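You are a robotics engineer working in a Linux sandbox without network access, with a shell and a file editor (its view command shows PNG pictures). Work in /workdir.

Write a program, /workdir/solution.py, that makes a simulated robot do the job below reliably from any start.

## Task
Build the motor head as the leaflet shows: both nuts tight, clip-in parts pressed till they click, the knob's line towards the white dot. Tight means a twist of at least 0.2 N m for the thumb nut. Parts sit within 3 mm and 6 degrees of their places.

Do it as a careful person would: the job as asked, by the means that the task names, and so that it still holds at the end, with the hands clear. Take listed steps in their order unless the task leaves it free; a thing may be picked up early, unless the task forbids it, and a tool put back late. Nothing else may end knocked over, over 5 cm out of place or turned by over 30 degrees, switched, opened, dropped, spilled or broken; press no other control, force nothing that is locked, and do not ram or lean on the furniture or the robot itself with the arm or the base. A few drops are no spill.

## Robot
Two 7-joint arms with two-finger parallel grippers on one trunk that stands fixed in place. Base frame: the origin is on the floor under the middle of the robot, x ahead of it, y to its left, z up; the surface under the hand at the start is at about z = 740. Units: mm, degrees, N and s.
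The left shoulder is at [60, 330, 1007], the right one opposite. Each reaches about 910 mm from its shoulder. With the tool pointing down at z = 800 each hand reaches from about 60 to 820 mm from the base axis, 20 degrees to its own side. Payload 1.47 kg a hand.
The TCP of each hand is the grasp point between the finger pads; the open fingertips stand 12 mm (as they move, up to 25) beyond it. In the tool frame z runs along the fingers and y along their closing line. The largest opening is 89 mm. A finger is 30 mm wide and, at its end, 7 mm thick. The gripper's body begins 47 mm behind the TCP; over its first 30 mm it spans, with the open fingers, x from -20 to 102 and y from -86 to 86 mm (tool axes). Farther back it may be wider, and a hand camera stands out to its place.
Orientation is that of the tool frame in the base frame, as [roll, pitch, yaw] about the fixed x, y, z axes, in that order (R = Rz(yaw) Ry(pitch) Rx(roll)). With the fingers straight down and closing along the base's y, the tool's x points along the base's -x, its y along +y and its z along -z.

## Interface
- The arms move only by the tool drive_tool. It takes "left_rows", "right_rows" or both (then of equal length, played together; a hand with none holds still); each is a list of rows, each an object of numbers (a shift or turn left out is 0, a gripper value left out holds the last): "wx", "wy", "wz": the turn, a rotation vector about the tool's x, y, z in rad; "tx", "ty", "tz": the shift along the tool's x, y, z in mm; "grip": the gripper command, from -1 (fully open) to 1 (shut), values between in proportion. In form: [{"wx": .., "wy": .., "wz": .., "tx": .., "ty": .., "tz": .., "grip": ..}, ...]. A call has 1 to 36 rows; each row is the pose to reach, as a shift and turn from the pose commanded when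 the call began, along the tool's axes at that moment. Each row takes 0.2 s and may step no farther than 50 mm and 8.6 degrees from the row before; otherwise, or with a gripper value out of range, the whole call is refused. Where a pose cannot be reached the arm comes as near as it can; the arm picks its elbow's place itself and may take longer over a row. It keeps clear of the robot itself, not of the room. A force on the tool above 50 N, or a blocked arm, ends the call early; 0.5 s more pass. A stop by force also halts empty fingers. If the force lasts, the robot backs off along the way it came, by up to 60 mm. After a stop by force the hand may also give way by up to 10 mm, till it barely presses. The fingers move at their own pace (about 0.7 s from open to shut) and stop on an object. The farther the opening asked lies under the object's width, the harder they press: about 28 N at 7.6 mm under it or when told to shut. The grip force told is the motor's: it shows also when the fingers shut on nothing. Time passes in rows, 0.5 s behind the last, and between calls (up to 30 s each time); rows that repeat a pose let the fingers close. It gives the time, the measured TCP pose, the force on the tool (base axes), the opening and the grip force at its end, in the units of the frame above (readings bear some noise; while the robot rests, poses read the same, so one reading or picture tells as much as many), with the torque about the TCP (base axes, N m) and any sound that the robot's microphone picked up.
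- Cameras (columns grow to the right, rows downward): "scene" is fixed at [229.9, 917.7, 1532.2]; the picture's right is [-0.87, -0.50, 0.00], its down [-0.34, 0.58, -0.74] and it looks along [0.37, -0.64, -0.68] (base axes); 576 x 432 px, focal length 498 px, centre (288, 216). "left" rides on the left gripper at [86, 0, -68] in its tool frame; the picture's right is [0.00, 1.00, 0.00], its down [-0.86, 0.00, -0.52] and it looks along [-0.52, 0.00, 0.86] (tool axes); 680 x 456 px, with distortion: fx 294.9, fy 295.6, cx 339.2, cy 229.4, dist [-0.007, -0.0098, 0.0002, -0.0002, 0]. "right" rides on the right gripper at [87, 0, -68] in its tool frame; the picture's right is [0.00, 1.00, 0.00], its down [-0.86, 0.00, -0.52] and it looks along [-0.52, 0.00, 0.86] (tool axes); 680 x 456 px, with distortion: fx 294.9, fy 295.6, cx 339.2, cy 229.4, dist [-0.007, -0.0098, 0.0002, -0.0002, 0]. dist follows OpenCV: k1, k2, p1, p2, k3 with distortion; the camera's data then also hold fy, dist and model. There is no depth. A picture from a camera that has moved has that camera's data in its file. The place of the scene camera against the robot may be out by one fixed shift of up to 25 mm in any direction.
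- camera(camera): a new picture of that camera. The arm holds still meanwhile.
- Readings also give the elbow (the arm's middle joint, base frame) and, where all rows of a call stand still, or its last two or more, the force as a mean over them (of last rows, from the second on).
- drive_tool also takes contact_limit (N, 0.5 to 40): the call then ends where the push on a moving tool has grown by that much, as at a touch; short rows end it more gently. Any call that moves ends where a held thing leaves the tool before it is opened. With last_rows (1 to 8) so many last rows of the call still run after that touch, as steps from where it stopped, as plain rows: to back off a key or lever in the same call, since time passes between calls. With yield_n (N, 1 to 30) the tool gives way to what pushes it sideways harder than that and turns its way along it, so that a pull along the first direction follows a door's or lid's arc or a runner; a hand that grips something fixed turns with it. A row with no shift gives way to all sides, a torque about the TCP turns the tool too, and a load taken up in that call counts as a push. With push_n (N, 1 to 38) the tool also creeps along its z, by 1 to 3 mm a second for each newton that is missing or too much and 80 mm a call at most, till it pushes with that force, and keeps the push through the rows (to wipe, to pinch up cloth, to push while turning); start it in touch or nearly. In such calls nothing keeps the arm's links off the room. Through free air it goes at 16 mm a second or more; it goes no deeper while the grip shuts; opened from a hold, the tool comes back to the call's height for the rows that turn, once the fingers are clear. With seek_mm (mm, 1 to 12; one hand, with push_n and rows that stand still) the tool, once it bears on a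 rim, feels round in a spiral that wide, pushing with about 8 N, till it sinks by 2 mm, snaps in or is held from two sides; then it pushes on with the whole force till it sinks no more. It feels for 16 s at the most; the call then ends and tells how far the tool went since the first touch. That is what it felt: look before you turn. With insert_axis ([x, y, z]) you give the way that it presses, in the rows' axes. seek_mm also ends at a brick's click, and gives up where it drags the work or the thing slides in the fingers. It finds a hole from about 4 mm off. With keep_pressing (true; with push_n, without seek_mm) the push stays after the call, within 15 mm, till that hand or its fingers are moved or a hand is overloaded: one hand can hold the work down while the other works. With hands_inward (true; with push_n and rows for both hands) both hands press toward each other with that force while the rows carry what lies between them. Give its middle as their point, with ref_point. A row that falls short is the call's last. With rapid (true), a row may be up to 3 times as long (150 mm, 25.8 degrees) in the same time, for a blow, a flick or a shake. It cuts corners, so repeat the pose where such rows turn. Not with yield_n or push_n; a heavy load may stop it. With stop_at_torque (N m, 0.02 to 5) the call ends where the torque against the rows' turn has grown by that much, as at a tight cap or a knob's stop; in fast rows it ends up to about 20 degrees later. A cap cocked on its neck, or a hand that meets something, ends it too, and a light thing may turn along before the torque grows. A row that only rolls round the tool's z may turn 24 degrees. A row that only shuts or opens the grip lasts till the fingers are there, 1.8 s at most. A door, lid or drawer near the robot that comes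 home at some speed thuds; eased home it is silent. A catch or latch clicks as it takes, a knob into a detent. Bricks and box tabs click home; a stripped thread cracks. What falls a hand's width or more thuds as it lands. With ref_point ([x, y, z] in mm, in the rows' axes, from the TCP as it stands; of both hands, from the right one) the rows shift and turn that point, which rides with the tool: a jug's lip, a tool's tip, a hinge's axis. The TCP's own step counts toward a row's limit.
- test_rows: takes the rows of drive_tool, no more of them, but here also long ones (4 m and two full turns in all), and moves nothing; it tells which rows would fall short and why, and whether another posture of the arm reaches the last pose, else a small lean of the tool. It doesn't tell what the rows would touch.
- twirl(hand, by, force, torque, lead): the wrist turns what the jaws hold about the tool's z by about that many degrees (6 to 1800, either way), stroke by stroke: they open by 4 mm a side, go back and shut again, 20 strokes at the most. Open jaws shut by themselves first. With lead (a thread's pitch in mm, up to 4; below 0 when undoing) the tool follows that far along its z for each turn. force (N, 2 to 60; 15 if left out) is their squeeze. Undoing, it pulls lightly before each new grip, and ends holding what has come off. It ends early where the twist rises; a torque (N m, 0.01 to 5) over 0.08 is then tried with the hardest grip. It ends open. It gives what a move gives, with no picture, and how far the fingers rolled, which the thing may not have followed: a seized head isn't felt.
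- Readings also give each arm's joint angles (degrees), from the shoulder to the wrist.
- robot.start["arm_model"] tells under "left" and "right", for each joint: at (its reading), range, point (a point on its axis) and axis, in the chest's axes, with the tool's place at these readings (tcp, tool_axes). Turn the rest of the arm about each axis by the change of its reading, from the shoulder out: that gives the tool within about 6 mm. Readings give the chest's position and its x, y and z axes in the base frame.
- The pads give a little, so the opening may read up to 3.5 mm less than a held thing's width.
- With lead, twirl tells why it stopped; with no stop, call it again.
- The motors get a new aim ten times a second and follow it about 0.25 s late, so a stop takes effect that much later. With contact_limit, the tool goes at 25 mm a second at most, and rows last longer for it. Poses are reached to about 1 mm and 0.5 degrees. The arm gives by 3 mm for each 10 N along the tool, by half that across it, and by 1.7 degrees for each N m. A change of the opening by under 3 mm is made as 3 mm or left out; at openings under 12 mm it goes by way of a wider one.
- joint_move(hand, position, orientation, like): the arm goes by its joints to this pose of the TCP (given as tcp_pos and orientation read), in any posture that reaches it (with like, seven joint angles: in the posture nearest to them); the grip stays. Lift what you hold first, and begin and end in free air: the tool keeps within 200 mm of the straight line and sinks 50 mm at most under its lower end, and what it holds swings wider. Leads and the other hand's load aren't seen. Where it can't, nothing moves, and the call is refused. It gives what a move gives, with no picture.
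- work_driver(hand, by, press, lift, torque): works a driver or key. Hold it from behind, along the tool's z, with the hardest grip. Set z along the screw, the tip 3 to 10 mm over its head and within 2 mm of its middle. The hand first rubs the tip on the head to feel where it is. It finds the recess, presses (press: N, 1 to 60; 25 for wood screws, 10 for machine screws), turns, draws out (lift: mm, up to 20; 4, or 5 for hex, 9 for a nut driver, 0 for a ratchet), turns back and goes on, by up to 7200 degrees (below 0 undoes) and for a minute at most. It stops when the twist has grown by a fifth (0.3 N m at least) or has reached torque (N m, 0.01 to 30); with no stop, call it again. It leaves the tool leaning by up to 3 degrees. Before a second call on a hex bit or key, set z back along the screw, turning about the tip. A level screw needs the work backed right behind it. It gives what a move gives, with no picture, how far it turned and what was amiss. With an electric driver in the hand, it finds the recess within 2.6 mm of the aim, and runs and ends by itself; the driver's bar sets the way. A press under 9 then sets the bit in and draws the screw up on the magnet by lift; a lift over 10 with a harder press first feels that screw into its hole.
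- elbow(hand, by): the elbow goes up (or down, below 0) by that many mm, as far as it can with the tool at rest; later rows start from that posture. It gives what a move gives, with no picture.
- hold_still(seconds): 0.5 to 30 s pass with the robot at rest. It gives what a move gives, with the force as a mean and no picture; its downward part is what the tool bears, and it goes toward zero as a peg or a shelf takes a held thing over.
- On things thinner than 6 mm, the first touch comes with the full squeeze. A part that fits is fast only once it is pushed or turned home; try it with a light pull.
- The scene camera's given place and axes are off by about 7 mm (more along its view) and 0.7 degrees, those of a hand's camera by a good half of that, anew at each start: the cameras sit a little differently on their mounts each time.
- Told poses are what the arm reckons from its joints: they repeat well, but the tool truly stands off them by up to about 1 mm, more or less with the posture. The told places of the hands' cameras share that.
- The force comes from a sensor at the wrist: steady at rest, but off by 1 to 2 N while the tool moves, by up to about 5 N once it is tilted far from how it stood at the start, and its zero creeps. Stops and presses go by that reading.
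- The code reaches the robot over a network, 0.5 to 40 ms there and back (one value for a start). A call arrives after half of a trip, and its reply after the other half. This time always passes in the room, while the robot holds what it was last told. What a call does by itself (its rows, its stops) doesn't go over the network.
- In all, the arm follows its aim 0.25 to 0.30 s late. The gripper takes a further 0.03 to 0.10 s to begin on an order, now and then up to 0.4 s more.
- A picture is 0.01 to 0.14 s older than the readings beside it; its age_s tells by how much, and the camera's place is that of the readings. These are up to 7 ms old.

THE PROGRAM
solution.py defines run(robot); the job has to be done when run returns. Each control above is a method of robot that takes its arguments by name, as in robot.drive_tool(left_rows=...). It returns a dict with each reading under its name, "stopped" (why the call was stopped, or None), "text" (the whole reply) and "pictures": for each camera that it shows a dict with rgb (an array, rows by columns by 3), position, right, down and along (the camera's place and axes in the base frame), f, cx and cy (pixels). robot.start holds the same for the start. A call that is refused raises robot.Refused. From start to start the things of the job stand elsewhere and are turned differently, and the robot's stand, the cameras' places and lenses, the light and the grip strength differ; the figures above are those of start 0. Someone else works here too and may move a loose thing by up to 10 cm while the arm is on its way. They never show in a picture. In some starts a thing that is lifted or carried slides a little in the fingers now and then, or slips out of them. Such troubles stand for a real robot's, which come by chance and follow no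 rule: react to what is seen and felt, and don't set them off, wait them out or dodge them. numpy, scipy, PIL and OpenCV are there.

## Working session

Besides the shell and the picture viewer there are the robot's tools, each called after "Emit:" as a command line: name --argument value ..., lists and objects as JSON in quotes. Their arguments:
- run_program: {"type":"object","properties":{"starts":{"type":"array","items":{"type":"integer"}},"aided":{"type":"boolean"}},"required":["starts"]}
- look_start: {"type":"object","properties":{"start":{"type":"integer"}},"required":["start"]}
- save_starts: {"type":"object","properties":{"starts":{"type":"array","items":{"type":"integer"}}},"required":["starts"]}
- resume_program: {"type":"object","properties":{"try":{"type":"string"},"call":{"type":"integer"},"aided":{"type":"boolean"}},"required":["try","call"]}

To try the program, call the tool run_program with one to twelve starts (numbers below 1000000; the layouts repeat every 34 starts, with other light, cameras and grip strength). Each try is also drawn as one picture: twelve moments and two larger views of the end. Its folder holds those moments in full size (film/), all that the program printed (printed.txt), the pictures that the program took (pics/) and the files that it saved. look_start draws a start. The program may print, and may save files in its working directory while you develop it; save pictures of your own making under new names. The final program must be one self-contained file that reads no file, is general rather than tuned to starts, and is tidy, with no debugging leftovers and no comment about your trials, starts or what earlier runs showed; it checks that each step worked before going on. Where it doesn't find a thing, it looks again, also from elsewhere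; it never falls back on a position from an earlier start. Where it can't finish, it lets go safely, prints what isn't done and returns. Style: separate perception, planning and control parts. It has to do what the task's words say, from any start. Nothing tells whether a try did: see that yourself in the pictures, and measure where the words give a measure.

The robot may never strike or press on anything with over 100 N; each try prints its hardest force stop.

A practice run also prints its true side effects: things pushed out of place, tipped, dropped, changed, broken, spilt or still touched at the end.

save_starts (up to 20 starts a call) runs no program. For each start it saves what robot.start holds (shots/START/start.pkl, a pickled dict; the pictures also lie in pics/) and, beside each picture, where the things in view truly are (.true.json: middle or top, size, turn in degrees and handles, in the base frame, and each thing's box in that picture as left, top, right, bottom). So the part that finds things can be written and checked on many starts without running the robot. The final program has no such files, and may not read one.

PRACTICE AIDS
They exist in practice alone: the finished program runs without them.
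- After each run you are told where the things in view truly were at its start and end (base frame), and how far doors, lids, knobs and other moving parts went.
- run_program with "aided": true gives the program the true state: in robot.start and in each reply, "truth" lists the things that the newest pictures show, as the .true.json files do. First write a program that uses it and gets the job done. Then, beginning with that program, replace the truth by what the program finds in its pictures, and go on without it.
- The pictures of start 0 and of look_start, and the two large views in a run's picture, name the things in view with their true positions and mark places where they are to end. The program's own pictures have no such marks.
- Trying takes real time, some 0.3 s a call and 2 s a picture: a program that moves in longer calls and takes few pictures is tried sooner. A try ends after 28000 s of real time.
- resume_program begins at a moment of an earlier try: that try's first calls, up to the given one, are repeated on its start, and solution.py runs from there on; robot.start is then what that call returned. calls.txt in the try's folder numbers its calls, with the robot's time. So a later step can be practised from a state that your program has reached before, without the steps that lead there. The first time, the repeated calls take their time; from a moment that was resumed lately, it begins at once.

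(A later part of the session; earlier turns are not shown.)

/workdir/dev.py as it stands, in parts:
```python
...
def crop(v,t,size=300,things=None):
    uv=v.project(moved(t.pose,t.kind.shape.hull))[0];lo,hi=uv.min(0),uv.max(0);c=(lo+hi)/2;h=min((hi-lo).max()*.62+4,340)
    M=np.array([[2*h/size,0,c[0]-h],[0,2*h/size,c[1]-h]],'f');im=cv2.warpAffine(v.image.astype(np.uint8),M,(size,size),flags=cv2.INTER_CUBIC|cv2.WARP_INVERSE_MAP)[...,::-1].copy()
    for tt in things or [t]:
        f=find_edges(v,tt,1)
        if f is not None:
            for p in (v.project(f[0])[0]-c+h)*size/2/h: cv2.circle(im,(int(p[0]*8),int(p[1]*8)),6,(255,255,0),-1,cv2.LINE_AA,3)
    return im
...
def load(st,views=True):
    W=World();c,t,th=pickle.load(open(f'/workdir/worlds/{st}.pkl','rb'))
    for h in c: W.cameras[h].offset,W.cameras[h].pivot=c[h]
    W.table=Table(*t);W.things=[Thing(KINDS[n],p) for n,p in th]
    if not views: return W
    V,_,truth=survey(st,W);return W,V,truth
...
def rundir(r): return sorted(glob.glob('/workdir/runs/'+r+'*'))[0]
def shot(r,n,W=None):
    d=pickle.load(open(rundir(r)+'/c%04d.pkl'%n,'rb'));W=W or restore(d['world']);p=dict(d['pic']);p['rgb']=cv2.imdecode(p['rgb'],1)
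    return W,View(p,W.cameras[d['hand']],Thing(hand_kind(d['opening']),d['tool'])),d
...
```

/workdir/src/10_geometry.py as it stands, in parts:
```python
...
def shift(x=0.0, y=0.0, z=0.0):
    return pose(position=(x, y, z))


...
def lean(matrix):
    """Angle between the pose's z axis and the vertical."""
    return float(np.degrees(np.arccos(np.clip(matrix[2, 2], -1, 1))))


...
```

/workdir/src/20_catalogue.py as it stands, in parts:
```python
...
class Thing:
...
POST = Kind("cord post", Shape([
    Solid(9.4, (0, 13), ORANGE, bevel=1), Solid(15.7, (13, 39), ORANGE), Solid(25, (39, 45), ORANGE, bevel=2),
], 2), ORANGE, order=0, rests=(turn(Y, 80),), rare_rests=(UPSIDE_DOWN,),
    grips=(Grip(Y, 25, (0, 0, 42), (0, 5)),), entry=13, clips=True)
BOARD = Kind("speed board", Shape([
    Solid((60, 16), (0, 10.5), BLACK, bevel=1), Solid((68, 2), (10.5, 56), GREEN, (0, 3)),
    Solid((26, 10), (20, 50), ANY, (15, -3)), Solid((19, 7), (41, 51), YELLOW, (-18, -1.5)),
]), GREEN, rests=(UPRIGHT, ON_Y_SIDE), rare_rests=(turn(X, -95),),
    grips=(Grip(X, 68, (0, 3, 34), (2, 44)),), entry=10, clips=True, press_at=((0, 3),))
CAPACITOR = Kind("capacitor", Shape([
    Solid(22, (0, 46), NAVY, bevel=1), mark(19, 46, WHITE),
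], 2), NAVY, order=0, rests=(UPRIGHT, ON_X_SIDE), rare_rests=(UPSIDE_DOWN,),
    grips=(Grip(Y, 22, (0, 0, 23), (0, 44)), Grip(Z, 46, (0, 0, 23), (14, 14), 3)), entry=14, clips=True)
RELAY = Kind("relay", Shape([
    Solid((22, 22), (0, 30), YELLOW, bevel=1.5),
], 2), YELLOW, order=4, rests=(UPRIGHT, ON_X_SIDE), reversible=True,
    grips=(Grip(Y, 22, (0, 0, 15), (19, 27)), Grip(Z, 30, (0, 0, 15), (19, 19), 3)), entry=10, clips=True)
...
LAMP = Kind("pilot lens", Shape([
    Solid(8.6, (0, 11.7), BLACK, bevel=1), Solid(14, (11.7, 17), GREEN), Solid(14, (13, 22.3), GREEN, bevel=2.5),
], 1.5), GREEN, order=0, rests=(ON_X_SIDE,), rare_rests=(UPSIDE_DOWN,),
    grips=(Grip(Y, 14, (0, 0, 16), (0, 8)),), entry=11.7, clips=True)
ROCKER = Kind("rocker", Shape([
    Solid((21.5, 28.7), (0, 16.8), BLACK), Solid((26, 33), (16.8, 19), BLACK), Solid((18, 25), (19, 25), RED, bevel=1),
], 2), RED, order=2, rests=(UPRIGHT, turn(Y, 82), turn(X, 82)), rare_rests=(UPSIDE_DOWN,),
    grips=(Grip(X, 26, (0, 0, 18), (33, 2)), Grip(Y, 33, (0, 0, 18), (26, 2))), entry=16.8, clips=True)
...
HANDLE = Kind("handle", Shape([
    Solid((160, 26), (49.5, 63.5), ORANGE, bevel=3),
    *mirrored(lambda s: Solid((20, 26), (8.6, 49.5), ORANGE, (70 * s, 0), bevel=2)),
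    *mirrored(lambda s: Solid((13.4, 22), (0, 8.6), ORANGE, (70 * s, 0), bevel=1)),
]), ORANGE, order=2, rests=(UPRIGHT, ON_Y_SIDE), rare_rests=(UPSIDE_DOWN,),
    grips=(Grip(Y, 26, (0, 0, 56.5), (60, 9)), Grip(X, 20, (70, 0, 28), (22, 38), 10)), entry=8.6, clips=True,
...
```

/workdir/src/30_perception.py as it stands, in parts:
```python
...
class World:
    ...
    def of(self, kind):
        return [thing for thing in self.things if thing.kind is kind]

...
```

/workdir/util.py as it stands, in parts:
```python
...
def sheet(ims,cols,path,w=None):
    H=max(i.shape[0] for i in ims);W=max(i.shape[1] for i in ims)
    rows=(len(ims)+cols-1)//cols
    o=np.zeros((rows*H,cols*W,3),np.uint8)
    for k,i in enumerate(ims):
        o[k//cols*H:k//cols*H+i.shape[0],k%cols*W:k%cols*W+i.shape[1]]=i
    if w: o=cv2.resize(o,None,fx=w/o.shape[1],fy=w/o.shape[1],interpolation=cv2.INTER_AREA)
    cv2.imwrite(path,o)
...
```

```bash
cd /workdir && grep -v '^  #' runs/021_start36/log.txt | cut -c1-170 | head -190; cat runs/021_start36/printed.txt | head
```

```text
 find leaflet q3.0 s0.45 [947.48 128.72 871.09]
 find exhaust filter q2.8 s0.34 [ 594.14 -142.72  770.  ]
 find motor q2.9 s0.57 [717.77 -28.17 796.5 ]
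 find exhaust filter q2.7 s0.30 [ 597.69 -143.1   770.  ]
 find motor q3.0 s0.60 [718.21 -28.65 796.5 ]
STEP 0 cord post call 30 sim 39 cpu 21
TRANSFER cord post [521.6  549.85 749.44] lean 80 left cost8 tilt 50>30 w25 gap0.0 seat
 track cord post q4.9 s0.84 d[-0.12 -0.81  0.  ] r[0.   0.   0.28] i001_cord_post
 track cord post q6.1 s0.84 d[-0.02 -0.19  0.  ] r[ 0.   -0.   -0.08] i002_cord_post
 hand cord post q5.7 s0.85 d[-0.38  0.44  0.37] r[-0.04  0.3   0.02]; q5.6 s0.82 d[-0.39  0.44  0.38] r[-0.04  0.1   0.03]; i003_hand
 hand cord post q5.6 s0.85 d[ 0.69  0.83 -0.17] r[-0.02  0.82  0.01]; q4.7 s0.63 d[ 2.98  0.79 -0.76] r[  0.01 -13.46  -0.01]; i004_hand
 track deck q2.1 s0.74 d[ 0.55 -0.46  0.  ] r[0.   0.   0.41] i005_deck
 hand cord post q5.2 s0.77 d[ 0.74  0.61 -0.17] r[-0.06  0.98  0.03]; q4.4 s0.59 d[ 1.45  0.63 -0.15] r[-0.02 -7.01  0.01]; i006_hand
 track deck q3.9 s0.61 d[-0.95 -0.67  0.  ] r[ 0.    0.   -0.07] i007_deck
 peck cord post 0 0 1.71 0.0 [ 0.53 -0.2 ]
 pushed cord post 1.61
 press cord post 3 1.28 0
 press cord post 10 1.28 0
 press cord post 22 1.18 0
 press cord post 38 0.08 0
 after cord post q4.8 s0.69 d[0.46 0.18 2.43] r[ 0.96 -0.11 -0.01] i008_after
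STEP 1 cord post call 64 sim 126 cpu 24
TRANSFER cord post [440.45 501.17 749.44] lean 80 left cost11 tilt 35>45 w25 gap0.0 seat
 track cord post q5.7 s0.77 d[-0.75 -0.35  0.  ] r[-0.   -0.    0.39] i009_cord_post
 track cord post q5.4 s0.55 d[0.36 0.05 0.  ] r[-0.    0.    0.22] i010_cord_post
 hand cord post q4.1 s0.45 d[-0.21 -0.17  0.23] r[-0.01 -0.04 -0.01]; q4.5 s0.56 d[5.51 0.37 0.92] r[ 0.03 12.26  0.02]; i011_hand
 hand cord post q4.7 s0.52 d[ 2.09  0.45 -1.44] r[0.04 0.2  0.04]; q5.3 s0.60 d[-2.23  0.33 -3.09] r[  0.01 -16.18   0.01]; i012_hand
 track deck q2.2 s0.74 d[0.9  0.73 0.  ] r[ 0.    0.   -0.06] i013_deck
 hand cord post q5.0 s0.45 d[ 0.9  -0.01  0.07] r[-0.   -0.16 -0.  ]; q5.5 s0.60 d[-2.27  0.47 -0.82] r[  0.03 -11.98   0.04]; i014_hand
 track deck q3.5 s0.70 d[0.7  0.14 0.  ] r[0.  0.  0.3] i015_deck
 peck cord post 0 0 11.13 0.0 [-0.14  0.16]
 peck cord post 1.2 0.0 0.83 0.0 [-0.34  1.06]
 press cord post 3 1.28 0
 press cord post 10 1.18 0
 press cord post 22 -0.02 1
 after cord post q4.5 s0.69 d[-0.41 -0.62  2.15] r[ 0.72 -0.08  0.  ] i016_after
STEP 2 speed board call 99 sim 184 cpu 26
 plan speed board 33.91
TRANSFER speed board [ 598.09 -186.03  748.  ] lean 90 right cost3 tilt 0>0 w68 gap0.0 table [ 593. -230.  748.]
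 track speed board q5.2 s0.77 d[-0.46  0.12  0.  ] r[-0.   -0.    0.18] i017_speed_board
 track speed board q5.7 s0.83 d[0.14 0.05 0.  ] r[-0.    0.   -0.34] i018_speed_board
 hand speed board q4.3 s0.74 d[ 0.19  0.67 -0.27] r[-0.04  0.23  0.02]; q4.3 s0.76 d[ 1.36  0.04 -1.45] r[-0.08  0.84 -0.05]; i019_hand
 plan speed board 19.85
TRANSFER speed board [ 565.45 -229.92  747.8 ] lean 90 left cost20 tilt 60>30 w68 gap0.0 seat
 track speed board q5.3 s0.88 d[-0.66 -2.03  0.  ] r[ 0.   -0.   -0.08] i020_speed_board
 track speed board q5.6 s0.73 d[-0.04  0.18  0.  ] r[-0.    0.    0.01] i021_speed_board
 hand speed board q6.0 s0.87 d[-0.26 -0.12  0.01] r[-0.   -2.29 -0.  ]; q5.9 s0.83 d[ 0.25 -0.09 -0.56] r[-0.01 -3.67  0.01]; i022_hand
 hand speed board q4.8 s0.80 d[-0.64  0.18  0.44] r[-0.08 -2.03  0.06]; q4.5 s0.70 d[-0.05  0.06  0.  ] r[-0.   -4.08  0.02]; i023_hand
 track deck q2.9 s0.81 d[0.9 0.2 0. ] r[ 0.    0.   -0.18] i024_deck
 hand speed board q4.9 s0.80 d[-0.85  0.26  0.62] r[ 0.02 -2.14 -0.02]; q4.3 s0.60 d[ 0.87  0.12 -1.53] r[ 0.01 -6.52 -0.02]; i025_hand
 track deck q4.3 s0.68 d[ 0.27 -0.25  0.  ] r[ 0.    0.   -0.07] i026_deck
 peck speed board 0 0 1.55 0.0 [0.11 0.07]
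 pushed speed board 1.35
 press speed board 3 1.18 0
 press speed board 10 1.18 0
 press speed board 22 -0.02 1
 after speed board q3.6 s0.72 d[ 0.08  0.07 -0.69] r[ 0.08  0.01 -0.73] i027_after
STEP 3 capacitor call 158 sim 285 cpu 31
 plan capacitor 37.92
TRANSFER capacitor [440.08 215.   751.  ] lean 90 right cost9 tilt 0>0 w46 gap0.0 table [ 573. -210.  751.]
 track capacitor q5.5 s0.86 d[-1.58 -0.1   0.  ] r[-0.  -0.  -0.1] i028_capacitor
 track capacitor q5.9 s0.88 d[0.53 0.23 0.  ] r[-0.   -0.    0.31] i029_capacitor
 hand capacitor q5.5 s0.82 d[0.3  0.01 0.23] r[ 0.02 -0.    0.02]; q5.7 s0.81 d[0.29 0.02 0.24] r[ 0.02 -6.27  0.02]; i030_hand
TRANSFER capacitor [ 550.21 -209.83  750.8 ] lean 90 left cost18 tilt 30>60 w22 gap0.0 seat
 track capacitor q4.6 s0.83 d[-1.22 -1.34  0.  ] r[-0.    0.   -0.51] i031_capacitor
 track capacitor q3.1 s0.82 d[ 0.12 -0.12  0.  ] r[-0.    0.   -0.07] i032_capacitor
 hand capacitor q2.0 s0.76 d[ 0.88  0.36 -1.23] r[-0.04  0.12 -0.07]; q1.7 s0.62 d[ 0.99  0.21 -0.42] r[0.04 1.94 0.06]; i033_hand
 hand capacitor q4.2 s0.59 d[ 0.24  0.23 -0.69] r[-0.04 -0.67 -0.07]; q4.5 s0.69 d[ 1.31  0.23 -1.4 ] r[-0.04 -0.   -0.07]; i034_hand
 track deck q3.5 s0.81 d[-1.28  1.47  0.  ] r[0.   0.   0.19] i035_deck
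 hand capacitor q3.7 s0.53 d[-0.6   0.4   0.12] r[-0.04 -0.38 -0.07]; q3.8 s0.53 d[-0.28  0.42 -0.14] r[-0.04 -0.23 -0.07]; i036_hand
 track deck q4.3 s0.78 d[-0.15 -0.04  0.  ] r[ 0.    0.   -0.02] i037_deck
 peck capacitor 0 0 8.23 0.0 [0.45 0.08]
 pushed capacitor 3.63
 press capacitor 3 3.88 0
 press capacitor 10 3.48 0
 press capacitor 22 -0.02 1
 after capacitor q3.3 s0.72 d[ 0.7  -0.34 -0.96] r[0.17 1.71 0.01] i038_after
STEP 4 relay call 216 sim 417 cpu 107
 plan relay 37.58
TRANSFER relay [ 677.6 -203.3  751. ] lean 90 right cost4 tilt 15>15 w22 gap0.0 table [ 552.5  -217.99  751.  ]
 track relay q6.1 s0.93 d[ 0.26 -0.15  0.  ] r[0.   0.   0.11] i039_relay
 track relay q4.1 s0.79 d[0.13 0.47 0.  ] r[ 0.    0.   -0.01] i040_relay
 hand relay q3.6 s0.78 d[ 0.6   0.12 -0.88] r[-0.03  1.55  0.04]; q3.3 s0.40 d[1.42 0.19 2.49] r[-0.01 21.58  0.02]; i041_hand
 plan relay 22.66
TRANSFER relay [ 545.27 -205.28  751.1 ] lean 90 right cost9 tilt 60>30 w22 gap0.0 table [525. -55. 740.]
 track relay q5.3 s0.75 d[-1.36 -0.84  0.  ] r[ 0.   -0.   -0.84] i042_relay
 track relay q6.6 s0.91 d[0.72 0.36 0.  ] r[-0.    0.    0.65] i043_relay
 hand relay q6.5 s0.82 d[-0.04  0.   -0.17] r[-0.01  2.24  0.01]; q6.0 s0.64 d[ 2.5  -0.   -2.58] r[-0.    9.01 -0.  ]; i044_hand
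TRANSFER relay [524.93 -55.16 754.82] lean 180 left cost5 tilt 15>15 w22 gap0.0 seat
 track relay q6.0 s0.90 d[ 0.13 -2.02  0.  ] r[-0.   -0.    0.64] i045_relay
 track relay q6.1 s0.77 d[-0.36  0.42  0.  ] r[-0.   -0.    0.88] i046_relay
 hand relay q5.7 s0.86 d[ 0.51  0.38 -0.42] r[0.   2.31 0.01]; q5.7 s0.83 d[ 1.06  0.36 -1.09] r[0.   2.54 0.01]; i047_hand
 hand relay q6.5 s0.85 d[ 0.12 -0.   -0.23] r[ 0.01  1.79 -0.01]; q6.5 s0.85 d[ 0.23 -0.02 -0.38] r[ 0.01  1.9  -0.  ]; i048_hand
 track deck q3.7 s0.76 d[ 0.12 -1.95  0.  ] r[ 0.    0.   -0.09] i049_deck
 hand relay q6.1 s0.73 d[ 0.99  0.38 -0.85] r[ 0.01 -0.36  0.01]; q6.1 s0.74 d[ 1.15  0.38 -1.03] r[ 0.   -0.38  0.02]; i050_hand
 track deck q4.2 s0.73 d[-0.43 -0.52  0.  ] r[0.   0.   0.06] i051_deck
 peck relay 0 0 9.92 0.0 [ 0.84 -0.84]
 peck relay 1.2 0.0 8.12 0.0 [0.14 1.56]
 peck relay 0.6 1.04 8.82 0.0 [-0.56  0.36]
 peck relay -0.6 1.04 9.32 0.0 [-0.86 -0.04]
 peck relay -1.2 0.0 9.82 0.0 [-0.36 -1.94]
 peck relay -0.6 -1.04 9.72 0.0 [ 0.94 -0.54]
 peck relay 0.6 -1.04 8.52 0.0 [1.24 0.96]
 peck relay 2.4 0.0 -0.18 0.0 [0.14 2.16]
STEP 5 silencer call 305 sim 567 cpu 125
TRANSFER silencer [591.85  11.08 773.  ] lean 0 left cost4 tilt 15>15 w22 gap0.0 seat
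 track silencer q3.9 s0.79 d[ 0.25 -1.39  0.  ] r[ 0.    0.   -0.33] i052_silencer
 track silencer q4.8 s0.83 d[-0.09  0.43  0.  ] r[0.   0.   0.07] i053_silencer
 hand silencer q2.1 s0.42 d[ 0.09  0.09 -0.96] r[ 0.01 -0.49  0.01]; q1.0 s0.03 d[-3.11  0.08 -3.5 ] r[0.01 2.26 0.01]; i054_hand
 hand silencer q2.9 s0.68 d[-0.42 -0.08 -0.36] r[-0.01  0.29 -0.02]; q2.2 s0.41 d[-2.01  0.22  1.23] r[0.03 2.26 0.03]; i055_hand
 track deck q3.4 s0.79 d[1.03 1.17 0.  ] r[ 0.    0.   -0.04] i056_deck
 hand silencer q1.9 s0.50 d[-0.24  0.06 -0.2 ] r[ 0.01 -0.55  0.01]; q1.6 s0.38 d[-1.06 -0.01 -0.34] r[-0.    1.08  0.  ]; i057_hand
 track deck q3.7 s0.62 d[-0.16 -0.12  0.  ] r[ 0.    0.   -0.05] i058_deck
 peck silencer 0 0 0.1 0.0 [ 0.71 -0.62]
 press silencer 3 1.18 0
 press silencer 10 -7.02 0
 after silencer q3.3 s0.75 d[-0.09 -1.   -0.6 ] r[-0.29 -0.67  0.32] i059_after
STEP 6 silencer call 337 sim 620 cpu 127
TRANSFER silencer [ 689.36 -271.88  773.  ] lean 0 right cost4 tilt 30>30 w22 gap0.0 seat
 track silencer q4.6 s0.74 d[0.52 0.72 0.  ] r[ 0.    0.   -0.41] i060_silencer
 track silencer q4.5 s0.79 d[0.43 0.29 0.  ] r[0. 0. 1.] i061_silencer
 hand silencer q0.7 s0.32 d[-0.95 -0.01  0.68] r[ 0.01  0.73 -0.  ]; q1.0 s0.31 d[ 0.49 -0.32  0.56] r[-0.07 20.97  0.  ]; i062_hand
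 hand silencer q1.7 s0.46 d[-0.79 -0.01  0.82] r[-0.04  0.84  0.02]; q1.7 s0.37 d[-1.14 -0.34  4.39] r[ 0.06 -6.5  -0.08]; i063_hand
 track deck q3.5 s0.79 d[-0.62  2.23  0.  ] r[0.   0.   0.06] i064_deck
 hand silencer q1.4 s0.49 d[-0.98 -0.16  0.45] r[ 0.02  0.68 -0.04]; q0.8 s0.26 d[ 3.26 -0.12  3.26] r[ 0.01  6.15 -0.03]; i065_hand
 track deck q4.3 s0.77 d[ 0.09 -0.13  0.  ] r[ 0.    0.   -0.15] i066_deck
 peck silencer 0 0 0.0 0.0 [0.18 0.08]
 press silencer 3 0.69 0
 press silencer 10 -6.01 0
 after silencer q3.4 s0.89 d[ 0.34 -0.03 -0.7 ] r[ 1.49  0.72 -0.08] i067_after
STEP 7 exhaust filter call 369 sim 678 cpu 128
TRANSFER exhaust filter [ 597.48 -123.92  770.  ] lean 0 left cost11 tilt 15>15 w20 gap7.6 seat
 track exhaust filter q4.9 s0.91 d[-0.2  -1.72  0.  ] r[0.   0.   0.03] i068_exhaust_filter
 track exhaust filter q5.9 s0.91 d[0.13 0.89 0.  ] r[ 0.    0.   -0.09] i069_exhaust_filter
 hand exhaust filter q5.6 s0.74 d[ 0.22  0.5  -0.22] r[ 0.07 -0.39  0.09]; q5.2 s0.58 d[ 1.74  0.41 -1.28] r[ 0.06 -2.64  0.06]; i070_hand
 hand exhaust filter q5.4 s0.75 d[-0.17  0.39  0.21] r[0.06 0.76 0.07]; q4.6 s0.47 d[-1.26  0.13 -0.85] r[-0.03 16.2   0.01]; i071_hand
 track deck q3.3 s0.81 d[ 0.21 -1.72  0.  ] r[0.   0.   0.26] i072_deck
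 hand exhaust filter q5.7 s0.81 d[0.18 0.1  0.18] r[ 0.01 -0.18  0.01]; q5.0 s0.63 d[ 0.72  0.3  -2.43] r[-0.05 18.58  0.05]; i073_hand
 track deck q4.1 s0.76 d[ 0.61 -0.17  0.  ] r[0.   0.   0.13] i074_deck
 peck exhaust filter 0 0 15.7 7.64 [-0.69 -0.32]
 peck exhaust filter 1.2 0.0 16.6 7.64 [-0.59  0.98]
 peck exhaust filter 0.6 1.04 10.0 7.64 [-0.99  0.28]
 pushed exhaust filter 9.8
 press exhaust filter 3 9.38 0
 press exhaust filter 10 -0.32 0
 after exhaust filter q4.9 s0.79 d[-1.56 -0.63  0.19] r[0.26 1.37 0.95] i075_after
STEP 8 gasket call 412 sim 746 cpu 131
 plan gasket 29.51
TRANSFER gasket [ 826.07 -218.54  745.  ] lean 0 right cost8 tilt 15>15 w21 gap0.0 table [570.  20. 740.]
 track gasket q5.9 s0.91 d[0.1  0.22 0.  ] r[ 0.    0.   -0.03] i076_gasket
 track gasket q6.1 s0.71 d[ 0.61 -0.13  0.  ] r[ 0.    0.   -0.09] i077_gasket
 hand gasket q5.5 s0.55 d[-3.23 -0.38 -1.67] r[ 0.11 -1.88  0.03]; q5.7 s0.61 d[-3.43 -0.17 -2.52] r[-0.02 -0.26 -0.  ]; i078_hand
TRANSFER gasket [570.69  20.18 744.78] lean 0 left cost13 tilt 0>0 w21 gap2.9 seat
 track gasket q5.9 s0.84 d[-5.81 -3.72  0.  ] r[ 0.    0.   -0.06] i079_gasket
 track gasket q6.3 s0.77 d[-0.44 -0.05  0.  ] r[ 0.    0.   -0.36] i080_gasket
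 hand gasket q6.0 s0.68 d[ 0.65  0.14 -1.  ] r[ 0.   -0.22  0.  ]; q5.9 s0.64 d[ 0.72  0.17 -1.09] r[ 0.06 -0.12  0.  ]; i081_hand
 hand gasket q5.5 s0.64 d[ 0.41  0.31 -1.32] r[ 0.03  0.32 -0.  ]; q5.4 s0.60 d[ 0.41  0.36 -1.4 ] r[ 0.07  0.37 -0.  ]; i082_hand
 track deck q4.0 s0.77 d[-0.1   0.84  0.  ] r[ 0.    0.   -0.33] i083_deck
 hand gasket q6.0 s0.65 d[ 0.42  0.15 -1.48] r[-0.04 -0.07  0.  ]; q6.1 s0.68 d[ 0.53  0.15 -1.59] r[-0.   -0.03 -0.  ]; i084_hand
 track deck q4.4 s0.68 d[ 0.18 -0.42  0.  ] r[0.   0.   0.05] i085_deck
 peck gasket 0 0 3.63 2.91 [-0.48 -0.11]
STEP 9 motor call 460 sim 825 cpu 136
 plan motor 13.71
TRANSFER motor [718.21 -28.65 796.5 ] lean 0 left cost5 tilt 30>30 w60 gap0.0 table [600. -50. 740.]
 track motor q3.0 s0.62 d[-0.4   0.21  0.  ] r[ 0.    0.   -0.41] i086_motor
 track motor q2.3 s0.36 d[0.34 1.6  0.  ] r[ 0.    0.   -0.05] i087_motor
STEP 10 motor mount call 466 sim 832 cpu 137
TRANSFER motor mount [473.07  92.57 747.5 ] lean 0 left cost2 tilt 0>0 w42 gap0.0 seat
 track motor mount q5.5 s0.81 d[-0.17  0.01  0.  ] r[ 0.    0.   -0.01] i088_motor_mount
 track motor mount q5.9 s0.72 d[ 0.31 -0.22  0.  ] r[0.   0.   0.01] i089_motor_mount
 hand motor mount q4.2 s0.49 d[-1.35  0.06  1.1 ] r[-0.03 -1.76 -0.  ]; q4.2 s0.46 d[-1.77  0.02  1.47] r[-0.03 -1.81 -0.  ]; i090_hand
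 hand motor mount q4.4 s0.44 d[-0.9   0.13  0.74] r[ 0.01 -1.46  0.  ]; q4.6 s0.45 d[-2.47  0.02  2.26] r[ 0.01 -2.8   0.  ]; i091_hand
 track deck q3.6 s0.66 d[0.5  0.56 0.  ] r[0. 0. 0.] i092_deck
 hand motor mount q4.6 s0.45 d[-0.93  0.06  0.26] r[ 0.05 -1.34  0.  ]; q4.6 s0.45 d[-1.71  0.02  0.83] r[ 0.03 -1.35  0.  ]; i093_hand
 track deck q3.6 s0.65 d[-0.29 -0.91  0.  ] r[ 0.    0.   -0.07] i094_deck
 peck motor mount 0 0 -1.2 0.0 [ 0.05 -0.14]
 press motor mount 3 -2.42 0
 press motor mount 10 -28.12 0
 press motor mount 3 -3.02 0
 press motor mount 10 -27.32 0
 after motor mount q-0.9 s0.35 d[ 0.74 -0.24  0.22] r[ 0.37 -0.2  -0.  ] i095_after
STEP 11 cover call 504 sim 898 cpu 141
TRANSFER cover [712.62 590.28 814.25] lean 0 left cost1 tilt 15>15 w52 gap0.0 seat
 track cover q4.7 s0.87 d[0.03 0.42 0.  ] r[0.   0.   0.11] i096_cover
 track cover q4.3 s0.74 d[ 0.19 -0.07  0.  ] r[0. 0. 0.] i097_cover
 hand cover q4.0 s0.84 d[-0.01 -0.31  0.67] r[-0.09  0.28  0.32]; q2.5 s0.23 d[ 1.05 -0.03 -1.69] r[ -0.01 -23.55  -0.06]; i098_hand
 hand cover q4.1 s0.87 d[0.02 0.25 0.61] r[-0.11  0.29  0.32]; q4.1 s0.86 d[0.01 0.24 0.61] r[-0.12  0.24  0.25]; i099_hand
 hand cover q4.2 s0.88 d[ 0.18 -0.36 -0.17] r[-0.06 -0.02  0.01]; q2.0 s0.15 d[-1.43 -0.01  1.51] r[  0.13 -14.35  -0.87]; i100_hand
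 peck cover 0 0 -0.16 0.0 [-0.18 -0.15]
 after cover q3.8 s0.90 d[-0.11 -0.06 -0.41] r[ 0.08 -0.07  0.32] i101_after
4 relay no way to press
8 gasket no way to press
9 motor the motor isn't where it was
16 knob the left arm fell short
```

```bash
cd /workdir && ls runs/003_start0 runs/003_start0/pics runs/004_start0 runs/004_start0/pics | head -60; grep -v '^  #' runs/021_start36/log.txt | cut -c1-150 | tail -n +191 | grep -v ' hand \| track'; grep -n 'STEP 16' -A28 runs/021_start36/log.txt | grep '#' | cut -c1-220 | tail -12
```

```text
runs/003_start0:
calls.txt
film
film.png
leaf_145_165.pkl
leaf_145_165.png
leaf_145_265.pkl
leaf_145_265.png
leaf_145_360.pkl
leaf_145_360.png
leaf_145_70.pkl
leaf_145_70.png
leaf_235_165.pkl
leaf_235_165.png
leaf_235_265.pkl
leaf_235_265.png
leaf_235_360.pkl
leaf_235_360.png
leaf_235_70.pkl
leaf_235_70.png
leaf_70_165.pkl
leaf_70_165.png
leaf_70_265.pkl
leaf_70_265.png
leaf_70_360.pkl
leaf_70_360.png
leaf_70_70.pkl
leaf_70_70.png
pics
printed.txt
solution.py

runs/003_start0/pics:
000_left.json
000_left.png
000_right.json
000_right.png
000_scene.json
000_scene.png
005_left.json
005_left.png
007_left.json
007_left.png
009_left.json
009_left.png
011_left.json
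011_left.png
013_left.json
013_left.png
015_left.json
015_left.png
018_left.json
018_left.png
020_left.json
020_left.png
022_left.json
022_left.png
024_left.json
024_left.png
027_left.json
STEP 12 thumb nut call 528 sim 931 cpu 143
TRANSFER thumb nut [433.44 283.17 749.  ] lean 0 left cost5 tilt 0>0 w27 gap0.0 seat
 peck thumb nut 0 0 5.3 0.0 [ 0.2  -0.34]
 pushed thumb nut 5.3
 after thumb nut q6.0 s0.90 d[ 2.41 -0.91  2.39] r[ 1.29  0.42 -0.01] i109_after
STEP 13 thumb nut call 560 sim 1126 cpu 145
TRANSFER thumb nut [ 455.03 -220.03  749.  ] lean 0 left cost8 tilt 0>0 w27 gap0.0 seat
 peck thumb nut 0 0 13.9 0.0 [-0.23  0.01]
 peck thumb nut 1.2 0.0 14.6 0.0 [0.47 0.81]
 peck thumb nut 0.6 1.04 5.8 0.0 [-0.93  0.71]
 pushed thumb nut 5.8
 after thumb nut q6.2 s0.89 d[ 0.14 -0.96  2.63] r[ 1.39  0.09 -0.  ] i117_after
STEP 14 pilot lens call 593 sim 1323 cpu 147
 plan pilot lens 38.22
TRANSFER pilot lens [513.92 412.21 747.  ] lean 90 left cost5 tilt 0>0 w14 gap0.0 table [549.42 -19.66 747.  ]
 plan pilot lens 22.7
TRANSFER pilot lens [555.14 -10.22 746.5 ] lean 90 right cost23 tilt 0>90 w14 gap2.9 seat
 peck pilot lens 0 0 2.52 2.9 [ 0.35 -0.56]
 press pilot lens 3 1.98 0
 press pilot lens 10 1.98 0
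 press pilot lens 22 1.98 0
 press pilot lens 38 0.68 0
 after pilot lens q5.4 s0.61 d[ 0.52 -0.33  3.54] r[-0.05 -0.58 -0.  ] i128_after
STEP 15 rocker call 651 sim 1433 cpu 160
TRANSFER rocker [461.2  378.28 752.5 ] lean 0 left cost4 tilt 0>0 w26 gap7.1 seat
 peck rocker 0 0 15.5 7.12 [0.02 0.27]
 peck rocker 1.2 0.0 15.6 7.12 [-1.18  0.17]
 peck rocker 0.6 1.04 16.5 7.12 [-0.48 -1.53]
 peck rocker -0.6 1.04 16.4 7.12 [ 0.32 -1.03]
 peck rocker -1.2 0.0 16.6 7.12 [ 1.32 -0.43]
 peck rocker -0.6 -1.04 15.6 7.12 [0.12 1.07]
 peck rocker 0.6 -1.04 6.7 7.12 [-0.88  0.87]
 press rocker 3 3.78 0
 press rocker 10 3.68 0
 press rocker 22 3.68 0
 press rocker 38 2.18 1
 after rocker q3.9 s0.74 d[-0.98 -0.01 -0.62] r[ 0.45 -1.05  0.41] i136_after
STEP 16 knob call 718 sim 1525 cpu 162
TRANSFER knob [595.72 426.3  748.9 ] lean 0 left cost1 tilt 0>0 w30 gap0.0 seat
END sim 1550 cpu 164
989-  #727 1538s l drive 3r tz=3.00 contact_limit=5 p[595.8 427.4 767.3] F[ 0.1 -0.1  0.1] w39.9  
990-  #728 1539s l drive 2r grip=1.00  p[595.7 427.4 766.3] F[ 0.1 -0.2  0.1] w29.1  
991-  #729 1541s l drive 4r tz=-20.00  p[596.  427.2 787. ] F[ 0.1 -0.4 -0.2] w29.1  
992-  #730 1543s l drive 9r tx=0.08 ty=0.10 tz=-162.68  p[595.8 427.5 949.3] F[-0.1 -0.3  0. ] w29.1  
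993-  #731 camera
995-  #732 1545s l joint dq0 p[600.4 185.3 949.5] F[ 0.1 -0.2 -0.3] w29.1  
996-  #733 camera
999-  #734 1546s l drive 2r tx=0.32 ty=0.38 tz=7.00  p[600.8 185.4 942.3] F[ 0.  -0.2 -0.1] w29.1  
1000-  #735 camera
1003-  #736 1548s l drive 4r tx=0.35 ty=0.06 tz=22.00  p[600.6 185.4 919.8] F[ 0.1 -0.3  0. ] w29.1  
1004-  #737 1549s l drive 2r   p[600.6 185.4 920. ] F[ 0.1 -0.3  0.1] w29.1  
1005-  #738 1550s l drive 2r   p[600.6 185.3 920. ] F[ 0.1 -0.3 -0.1] w29.1  
```

```bash
cd /workdir && ls runs/004_start0 | head -30; cat util.py; rm -f v/*.png; ./py - <<'E'
import cv2,glob,numpy as np
fs=sorted(glob.glob('runs/004_start0/*.png'));print(fs)
E
```

```text
calls.txt
film
film.png
leaf_135_260.pkl
leaf_135_260.png
leaf_135_320.pkl
leaf_135_320.png
leaf_135_385.pkl
leaf_135_385.png
leaf_200_260.pkl
leaf_200_260.png
leaf_200_320.pkl
leaf_200_320.png
leaf_200_385.pkl
leaf_200_385.png
leaf_70_320.pkl
leaf_70_320.png
leaf_70_385.pkl
leaf_70_385.png
pics
printed.txt
solution.py
import cv2,numpy as np,pickle,json,glob,os
def sheet(ims,cols,path,w=None):
    H=max(i.shape[0] for i in ims);W=max(i.shape[1] for i in ims)
    rows=(len(ims)+cols-1)//cols
    o=np.zeros((rows*H,cols*W,3),np.uint8)
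    for k,i in enumerate(ims):
        o[k//cols*H:k//cols*H+i.shape[0],k%cols*W:k%cols*W+i.shape[1]]=i
    if w: o=cv2.resize(o,None,fx=w/o.shape[1],fy=w/o.shape[1],interpolation=cv2.INTER_AREA)
    cv2.imwrite(path,o)
def zoom(path,box,s,out):
    im=cv2.imread(path);x0,y0,x1,y1=box
    cv2.imwrite(out,cv2.resize(im[y0:y1,x0:x1],None,fx=s,fy=s,interpolation=cv2.INTER_CUBIC))
def views(run,fs,cols=2,s=1.5,out='v/a.png',flip=True):
    ims=[]
    for f in fs:
        im=cv2.imread(glob.glob(f'runs/{run}*/**/'+f+'.png',recursive=True)[0])
        if flip: im=im[::-1,::-1]
        ims.append(cv2.resize(im,None,fx=s,fy=s,interpolation=cv2.INTER_CUBIC))
    sheet(ims,cols,out)
['runs/004_start0/film.png', 'runs/004_start0/leaf_135_260.png', 'runs/004_start0/leaf_135_320.png', 'runs/004_start0/leaf_135_385.png', 'runs/004_start0/leaf_200_260.png', 'runs/004_start0/leaf_200_320.png', 'runs/004_start0/leaf_200_385.png', 'runs/004_start0/leaf_70_320.png', 'runs/004_start0/leaf_70_385.png']
```

```bash
cd /workdir && ./py - <<'E'
import cv2,glob,numpy as np
from util import sheet
ims=[cv2.imread('runs/003_start0/leaf_%s.png'%n) for n in ('145_70','145_165','145_265','145_360')]
print(ims[0].shape)
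sheet([cv2.resize(i,None,fx=1.3,fy=1.3,interpolation=cv2.INTER_CUBIC) for i in ims],2,'v/a.png')
E
```

```text
(456, 680, 3)
```

View /workdir/v/a.png

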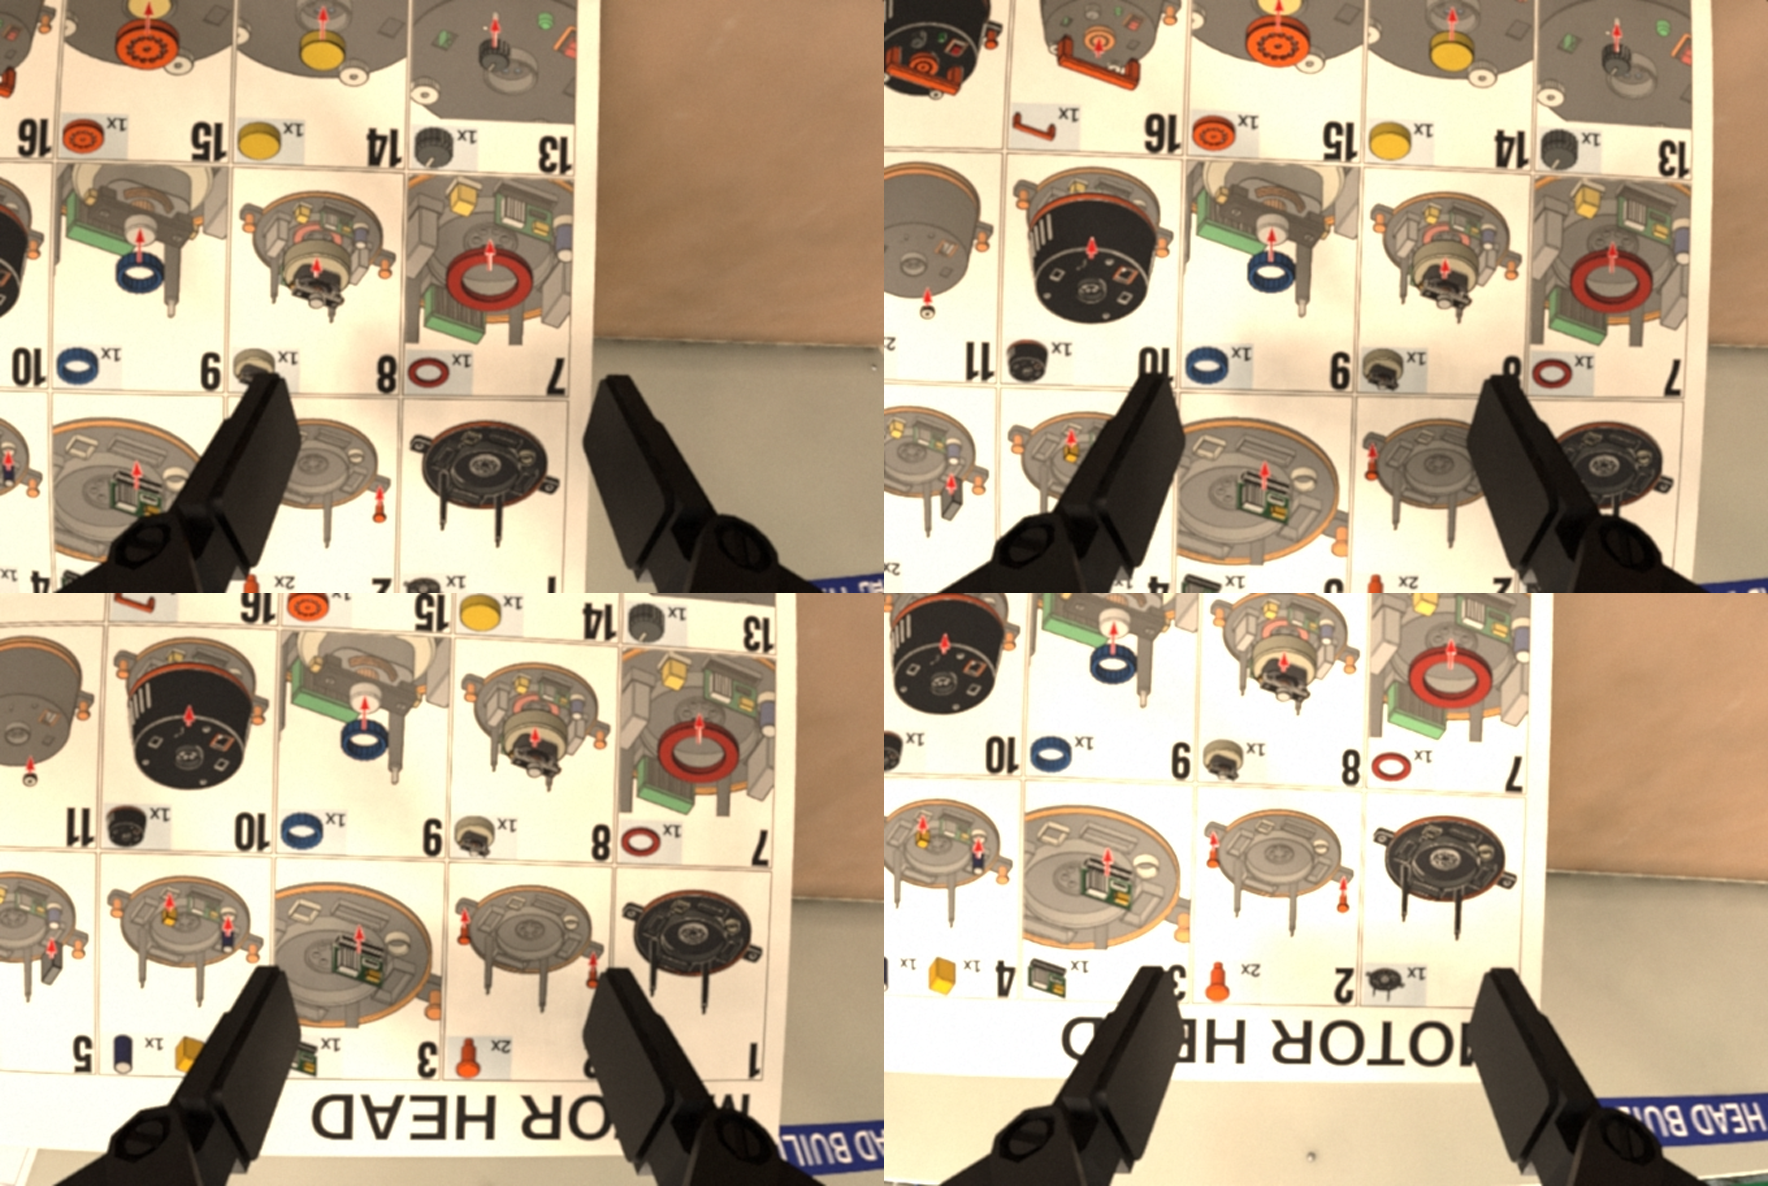

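```bash
cd /workdir && awk '/^STEP 4 /,/^STEP 5 /' runs/021_start38/log.txt | grep -v '^  #' | grep -v ' hand \| track' | cut -c1-150; awk '/^STEP 19 /,/^END/' runs/021_start38/log.txt | grep -v '^  #'| cut -c1-150; ./py - <<'E'
from dev import *
for st in range(34,68):
    W=load(st,False)
    print(st,' '.join('%s%.0f'%(k.name.split()[-1][:4],lean(t.pose)) for k in (RELAY,CAPACITOR,BOARD,HANDLE,ROCKER,LAMP,POST) for t in W.of(k)),end=' | ')
E
grep -h -A12 relay shots/0/pics/*scene*.true.json | head -40
```

```text
STEP 4 relay call 238 sim 418 cpu 48
TRANSFER relay [ 419.39 -157.37  751.  ] lean 90 left cost15 tilt 60>30 w22 gap0.0 seat
 peck relay 0 0 9.4 0.0 [ 0.01 -0.13]
 peck relay 1.2 0.0 0.5 0.0 [0.21 0.87]
 press relay 3 0.08 0
 press relay 10 0.08 0
 press relay 22 0.18 0
 press relay 38 0.18 0
 after relay q5.6 s0.88 d[1.09 1.04 0.45] r[ 1.9  -0.14 -0.14] i046_after
STEP 5 silencer call 274 sim 479 cpu 50
STEP 19 handle call 809 sim 1628 cpu 92
TRANSFER handle [438.27 -44.9  771.75] lean 0 left cost0 tilt 0>0 w26 gap0.0 seat
 track handle q4.9 s0.90 d[ 0.32 -0.86  0.  ] r[ 0.    0.   -0.01] i162_handle
 track handle q5.9 s0.87 d[-0.05 -0.21  0.  ] r[0.   0.   0.03] i163_handle
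 hand handle q5.5 s0.78 d[ 0.1  -0.61 -1.2 ] r[-0.09 -0.31 -0.02]; q5.4 s0.71 d[-0.95 -0.46  1.71] r[-0.07  3.1  -0.15]; i164_hand
 hand handle q5.5 s0.83 d[ 0.17 -0.31 -1.02] r[-0.05 -0.13 -0.03]; q5.5 s0.83 d[ 0.17 -0.32 -1.08] r[-0.05 -0.17 -0.03]; i165_hand
 track cover q1.5 s0.29 d[-1.91 -2.18  0.  ] r[ 0.    0.   -1.13] i166_cover
 hand handle q5.5 s0.84 d[ 0.24 -0.18 -1.51] r[-0.03 -0.05  0.04]; q5.2 s0.71 d[-0.97 -0.11  1.88] r[-0.01  4.62  0.03]; i167_hand
 track cover q1.1 s0.25 d[-2.72 -3.26  0.  ] r[ 0.    0.   -3.51] i168_cover
 peck handle 0 0 8.5 0.0 [ 0.75 -0.42]
 peck handle 1.2 0.0 8.5 0.0 [ 0.75 -1.82]
 peck handle 0.6 1.04 8.4 0.0 [ 1.55 -0.52]
 peck handle -0.6 1.04 8.3 0.0 [1.95 0.58]
 peck handle -1.2 0.0 8.4 0.0 [0.15 0.98]
 peck handle -0.6 -1.04 8.5 0.0 [-0.25  0.28]
 peck handle 0.6 -1.04 8.4 0.0 [-1.05 -0.82]
 peck handle 2.4 0.0 8.4 0.0 [ 0.35 -2.42]
 peck handle 1.94 1.41 8.3 0.0 [ 2.15 -2.02]
 peck handle 0.74 2.28 8.4 0.0 [ 1.85 -0.92]
 peck handle -0.74 2.28 8.4 0.0 [2.35 0.98]
 peck handle -1.94 1.41 8.1 0.0 [1.05 2.58]
 peck handle -2.4 0.0 8.3 0.0 [0.15 2.08]
 peck handle -1.94 -1.41 8.3 0.0 [-1.45  1.28]
 peck handle -0.74 -2.28 8.3 0.0 [-2.05 -0.22]
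 peck handle 0.74 -2.28 8.3 0.0 [-1.45 -0.92]
 peck handle 1.94 -1.41 8.3 0.0 [-0.35 -2.42]
 peck-failed handle 8.0
 pushed handle 8.2
 press handle 3 10.38 0
 press handle 10 10.48 0
 press handle 22 10.08 0
 press handle 38 10.48 0
 after handle q2.9 s0.39 d[ 0.45  0.53 -0.95] r[ 0.3  -0.39  0.52] i169_after
END sim 1752 cpu 94
34 rela90 capa90 boar0 hand0 rock0 lens90 post80 post80 | 35 rela90 capa90 boar90 hand0 rock0 lens90 post80 post80 | 36 rela90 capa90 boar90 hand90 rock0 lens90 post80 post80 | 37 rela90 capa90 boar90 hand0 rock0 lens90 post80 post80 | 38 rela90 capa90 boar90 hand0 rock0 lens90 post80 post80 | 39 rela90 capa90 boar90 hand2 rock0 lens90 post80 post80 | 40 rela90 capa90 boar90 hand0 rock0 lens90 post80 post80 | 41 rela90 capa90 boar0 hand90 rock0 lens90 post80 post0 | 42 rela90 capa90 boar90 hand90 rock0 lens90 post80 post80 | 43 rela90 capa90 boar90 hand0 rock0 lens90 post80 post80 | 44 rela90 capa90 boar90 hand0 rock0 lens90 post80 post80 | 45 rela0 capa90 boar90 hand90 rock0 lens90 post80 post80 | 46 rela90 capa90 boar90 hand90 rock0 lens90 post80 post0 | 47 rela90 capa0 boar90 hand0 rock0 lens90 post80 post80 | 48 rela90 capa90 boar90 hand0 rock0 lens90 post98 post80 | 49 rela90 capa90 boar90 hand90 rock0 lens90 post80 post80 | 50 rela90 capa0 boar90 hand0 rock0 lens90 post80 post80 | 51 rela90 capa90 boar90 hand90 rock0 lens90 post80 post80 | 52 rela90 capa90 boar90 hand90 rock82 lens90 post0 post80 | 53 rela90 capa90 boar90 hand0 rock0 lens90 post80 post80 | 54 rela90 capa90 boar90 hand0 rock0 lens90 post80 post80 | 55 rela90 capa90 boar0 hand0 rock0 lens90 post80 post80 | 56 rela90 capa90 boar90 hand0 rock0 lens90 post80 post80 | 57 rela90 capa90 boar0 hand90 rock0 lens90 post80 post80 | 58 rela90 capa90 boar0 hand0 rock0 lens90 post80 post0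 | 59 rela90 capa90 boar90 hand90 rock0 lens90 post80 post0 | 60 rela90 capa0 boar90 hand90 rock0 lens90 post0 post80 | 61 rela90 capa90 boar90 hand90 rock0 lens90 post80 post80 | 62 rela90 capa90 boar0 hand90 rock0 lens90 post0 post0 | 63 rela90 capa90 boar90 hand90 rock0 lens90 post80 post112 | 64 rela90 capa90 boar90 hand0 rock0 lens90 post0 post80 | 65 rela90 capa90 boar90 hand90 rock0 lens90 post80 post80 | 66 rela90 capa90 boar90 hand0 rock0 lens90 post80 post80 | 67 rela90 capa90 boar0 hand0 rock0 lens90 post80 post80 | {"time_s": 0.0, "things": [{"name": "head deck", "centre": [606.0, 180.0, 818.0], "size": [320.0, 247.0, 156.0], "yaw": -90.0, "tilt": 0, "foot_top_z": [740.0, 896.0], "box": [255, 152, 366, 278]}, {"name": "motor gasket", "centre": [754.0, -288.0, 745.0], "size": [92.0, 92.0, 10.0], "yaw": -37.0, "tilt": 0, "foot_top_z": [740.0, 750.0], "box": [325, 108, 357, 127]}, {"name": "built motor", "centre": [680.0, -73.0, 796.0], "size": [129.0, 129.0, 113.0], "yaw": 92.0, "tilt": 0, "foot_top_z": [740.0, 853.0], "box": [307, 122, 357, 177]}, {"name": "motor mount", "centre": [646.0, -264.0, 747.0], "size": [42.0, 42.0, 15.0], "yaw": -117.0, "tilt": 0, "foot_top_z": [740.0, 755.0], "box": [365, 125, 379, 129]}, {"name": "exhaust filter", "centre": [510.0, -93.0, 770.0], "size": [64.0, 20.0, 60.0], "yaw": 38.0, "tilt": 0, "foot_top_z": [740.0, 800.0], "box": [381, 157, 411, 183]}, {"name": "head cover", "centre": [660.0, 585.0, 814.0], "size": [236.0, 236.0, 149.0], "yaw": -179.0, "tilt": 0, "foot_top_z": [740.0, 889.0], "box": [98, 261, 244, 419]}, {"name": "air filter pad", "centre": [473.0, 495.0, 747.0], "size": [41.0, 41.0, 15.0], "yaw": -51.0, "tilt": 0, "foot_top_z": [740.0, 755.0], "box": [280, 348, 304, 373]}, {"name": "silencer block", "centre":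 [475.0, -321.0, 773.0], "size": [22.0, 56.0, 66.0], "yaw": 29.0, "tilt": 0, "foot_top_z": [740.0, 806.0], "box": [430, 115, 446, 146]}, {"name": "silencer block", "centre": [611.0, -183.0, 773.0], "size": [22.0, 56.0, 66.0], "yaw": -74.0, "tilt": 0, "foot_top_z": [740.0, 806.0], "box": [361, 127, 385, 154]}, {"name": "cord post", "centre": [532.0, 409.0, 749.0], "size": [25.0, 25.0, 45.0], "yaw": 167.0, "tilt": 80, "foot_top_z": [733.0, 766.0], "box": [276, 299, 298, 321]}, {"name": "cord post", "centre": [395.0, 159.0, 749.0], "size": [25.0, 25.0, 45.0], "yaw": 72.0, "tilt": 80, "foot_top_z": [733.0, 766.0], "box": [394, 245, 413, 264]}, {"name": "speed board", "centre": [588.0, -53.0, 768.0], "size": [68.0, 16.0, 56.0], "yaw": -90.0, "tilt": 0, "foot_top_z": [740.0, 796.0], "box": [352, 153, 369, 185]}, {"name": "round capacitor", "centre": [487.0, -11.0, 751.0], "size": [22.0, 22.0, 46.0], "yaw": -101.0, "tilt": 90, "foot_top_z": [740.0, 762.0], "box": [382, 189, 400, 206]}, {"name": "square relay", "centre": [492.0, -165.0, 751.0], "size": [22.0, 22.0, 30.0], "yaw": 164.0, "tilt": 90, "foot_top_z": [740.0, 762.0], "box": [409, 157, 419, 171]}, {"name": "thumb nut", "centre": [604.0, 423.0, 749.0], "size": [27.0, 27.0, 18.0], "yaw": -29.0, "tilt": 0, "foot_top_z": [740.0, 758.0], "box": [245, 293, 260, 308]}, {"name": "thumb nut", "centre": [432.0, 51.0, 749.0], "size": [27.0, 27.0, 18.0], "yaw": 19.0, "tilt": 0, "foot_top_z": [740.0, 758.0], "box": [398, 214, 411, 225]}]}
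```

```bash
cd /workdir && ./py - <<'E'
from dev import *
ims=[]
for r,lo,hi in (('021_start36',216,305),('021_start38',238,274)):
  for f in sorted(glob.glob(rundir(r)+'/c0*.pkl')):
    n=int(f[-8:-4])
    if lo<n<=hi:
        W,v,d=shot(r,n);t=W.of(RELAY)[0]
        ims.append(crop(v,t,280,things=[Thing(t.kind,shift(z=900)@t.pose)]))
sheet(ims,6,'v/a.png');print(len(ims))
import json
for s in range(34):
    for t in json.load(open(glob.glob(f'shots/{s}/pics/*scene*.true.json')[0]))['things']:
        if 'relay' in t['name']: print(s,t['tilt'],end='; ')
E
```

```text
17
0 90; 1 90; 2 90; 3 90; 4 90; 5 90; 6 90; 7 90; 8 90; 9 90; 10 90; 11 0; 12 90; 13 90; 14 90; 15 90; 16 90; 17 90; 18 90; 19 90; 20 90; 21 90; 22 90; 23 90; 24 90; 25 90; 26 90; 27 90; 28 90; 29 90; 30 90; 31 90; 32 90; 33 90; 
```

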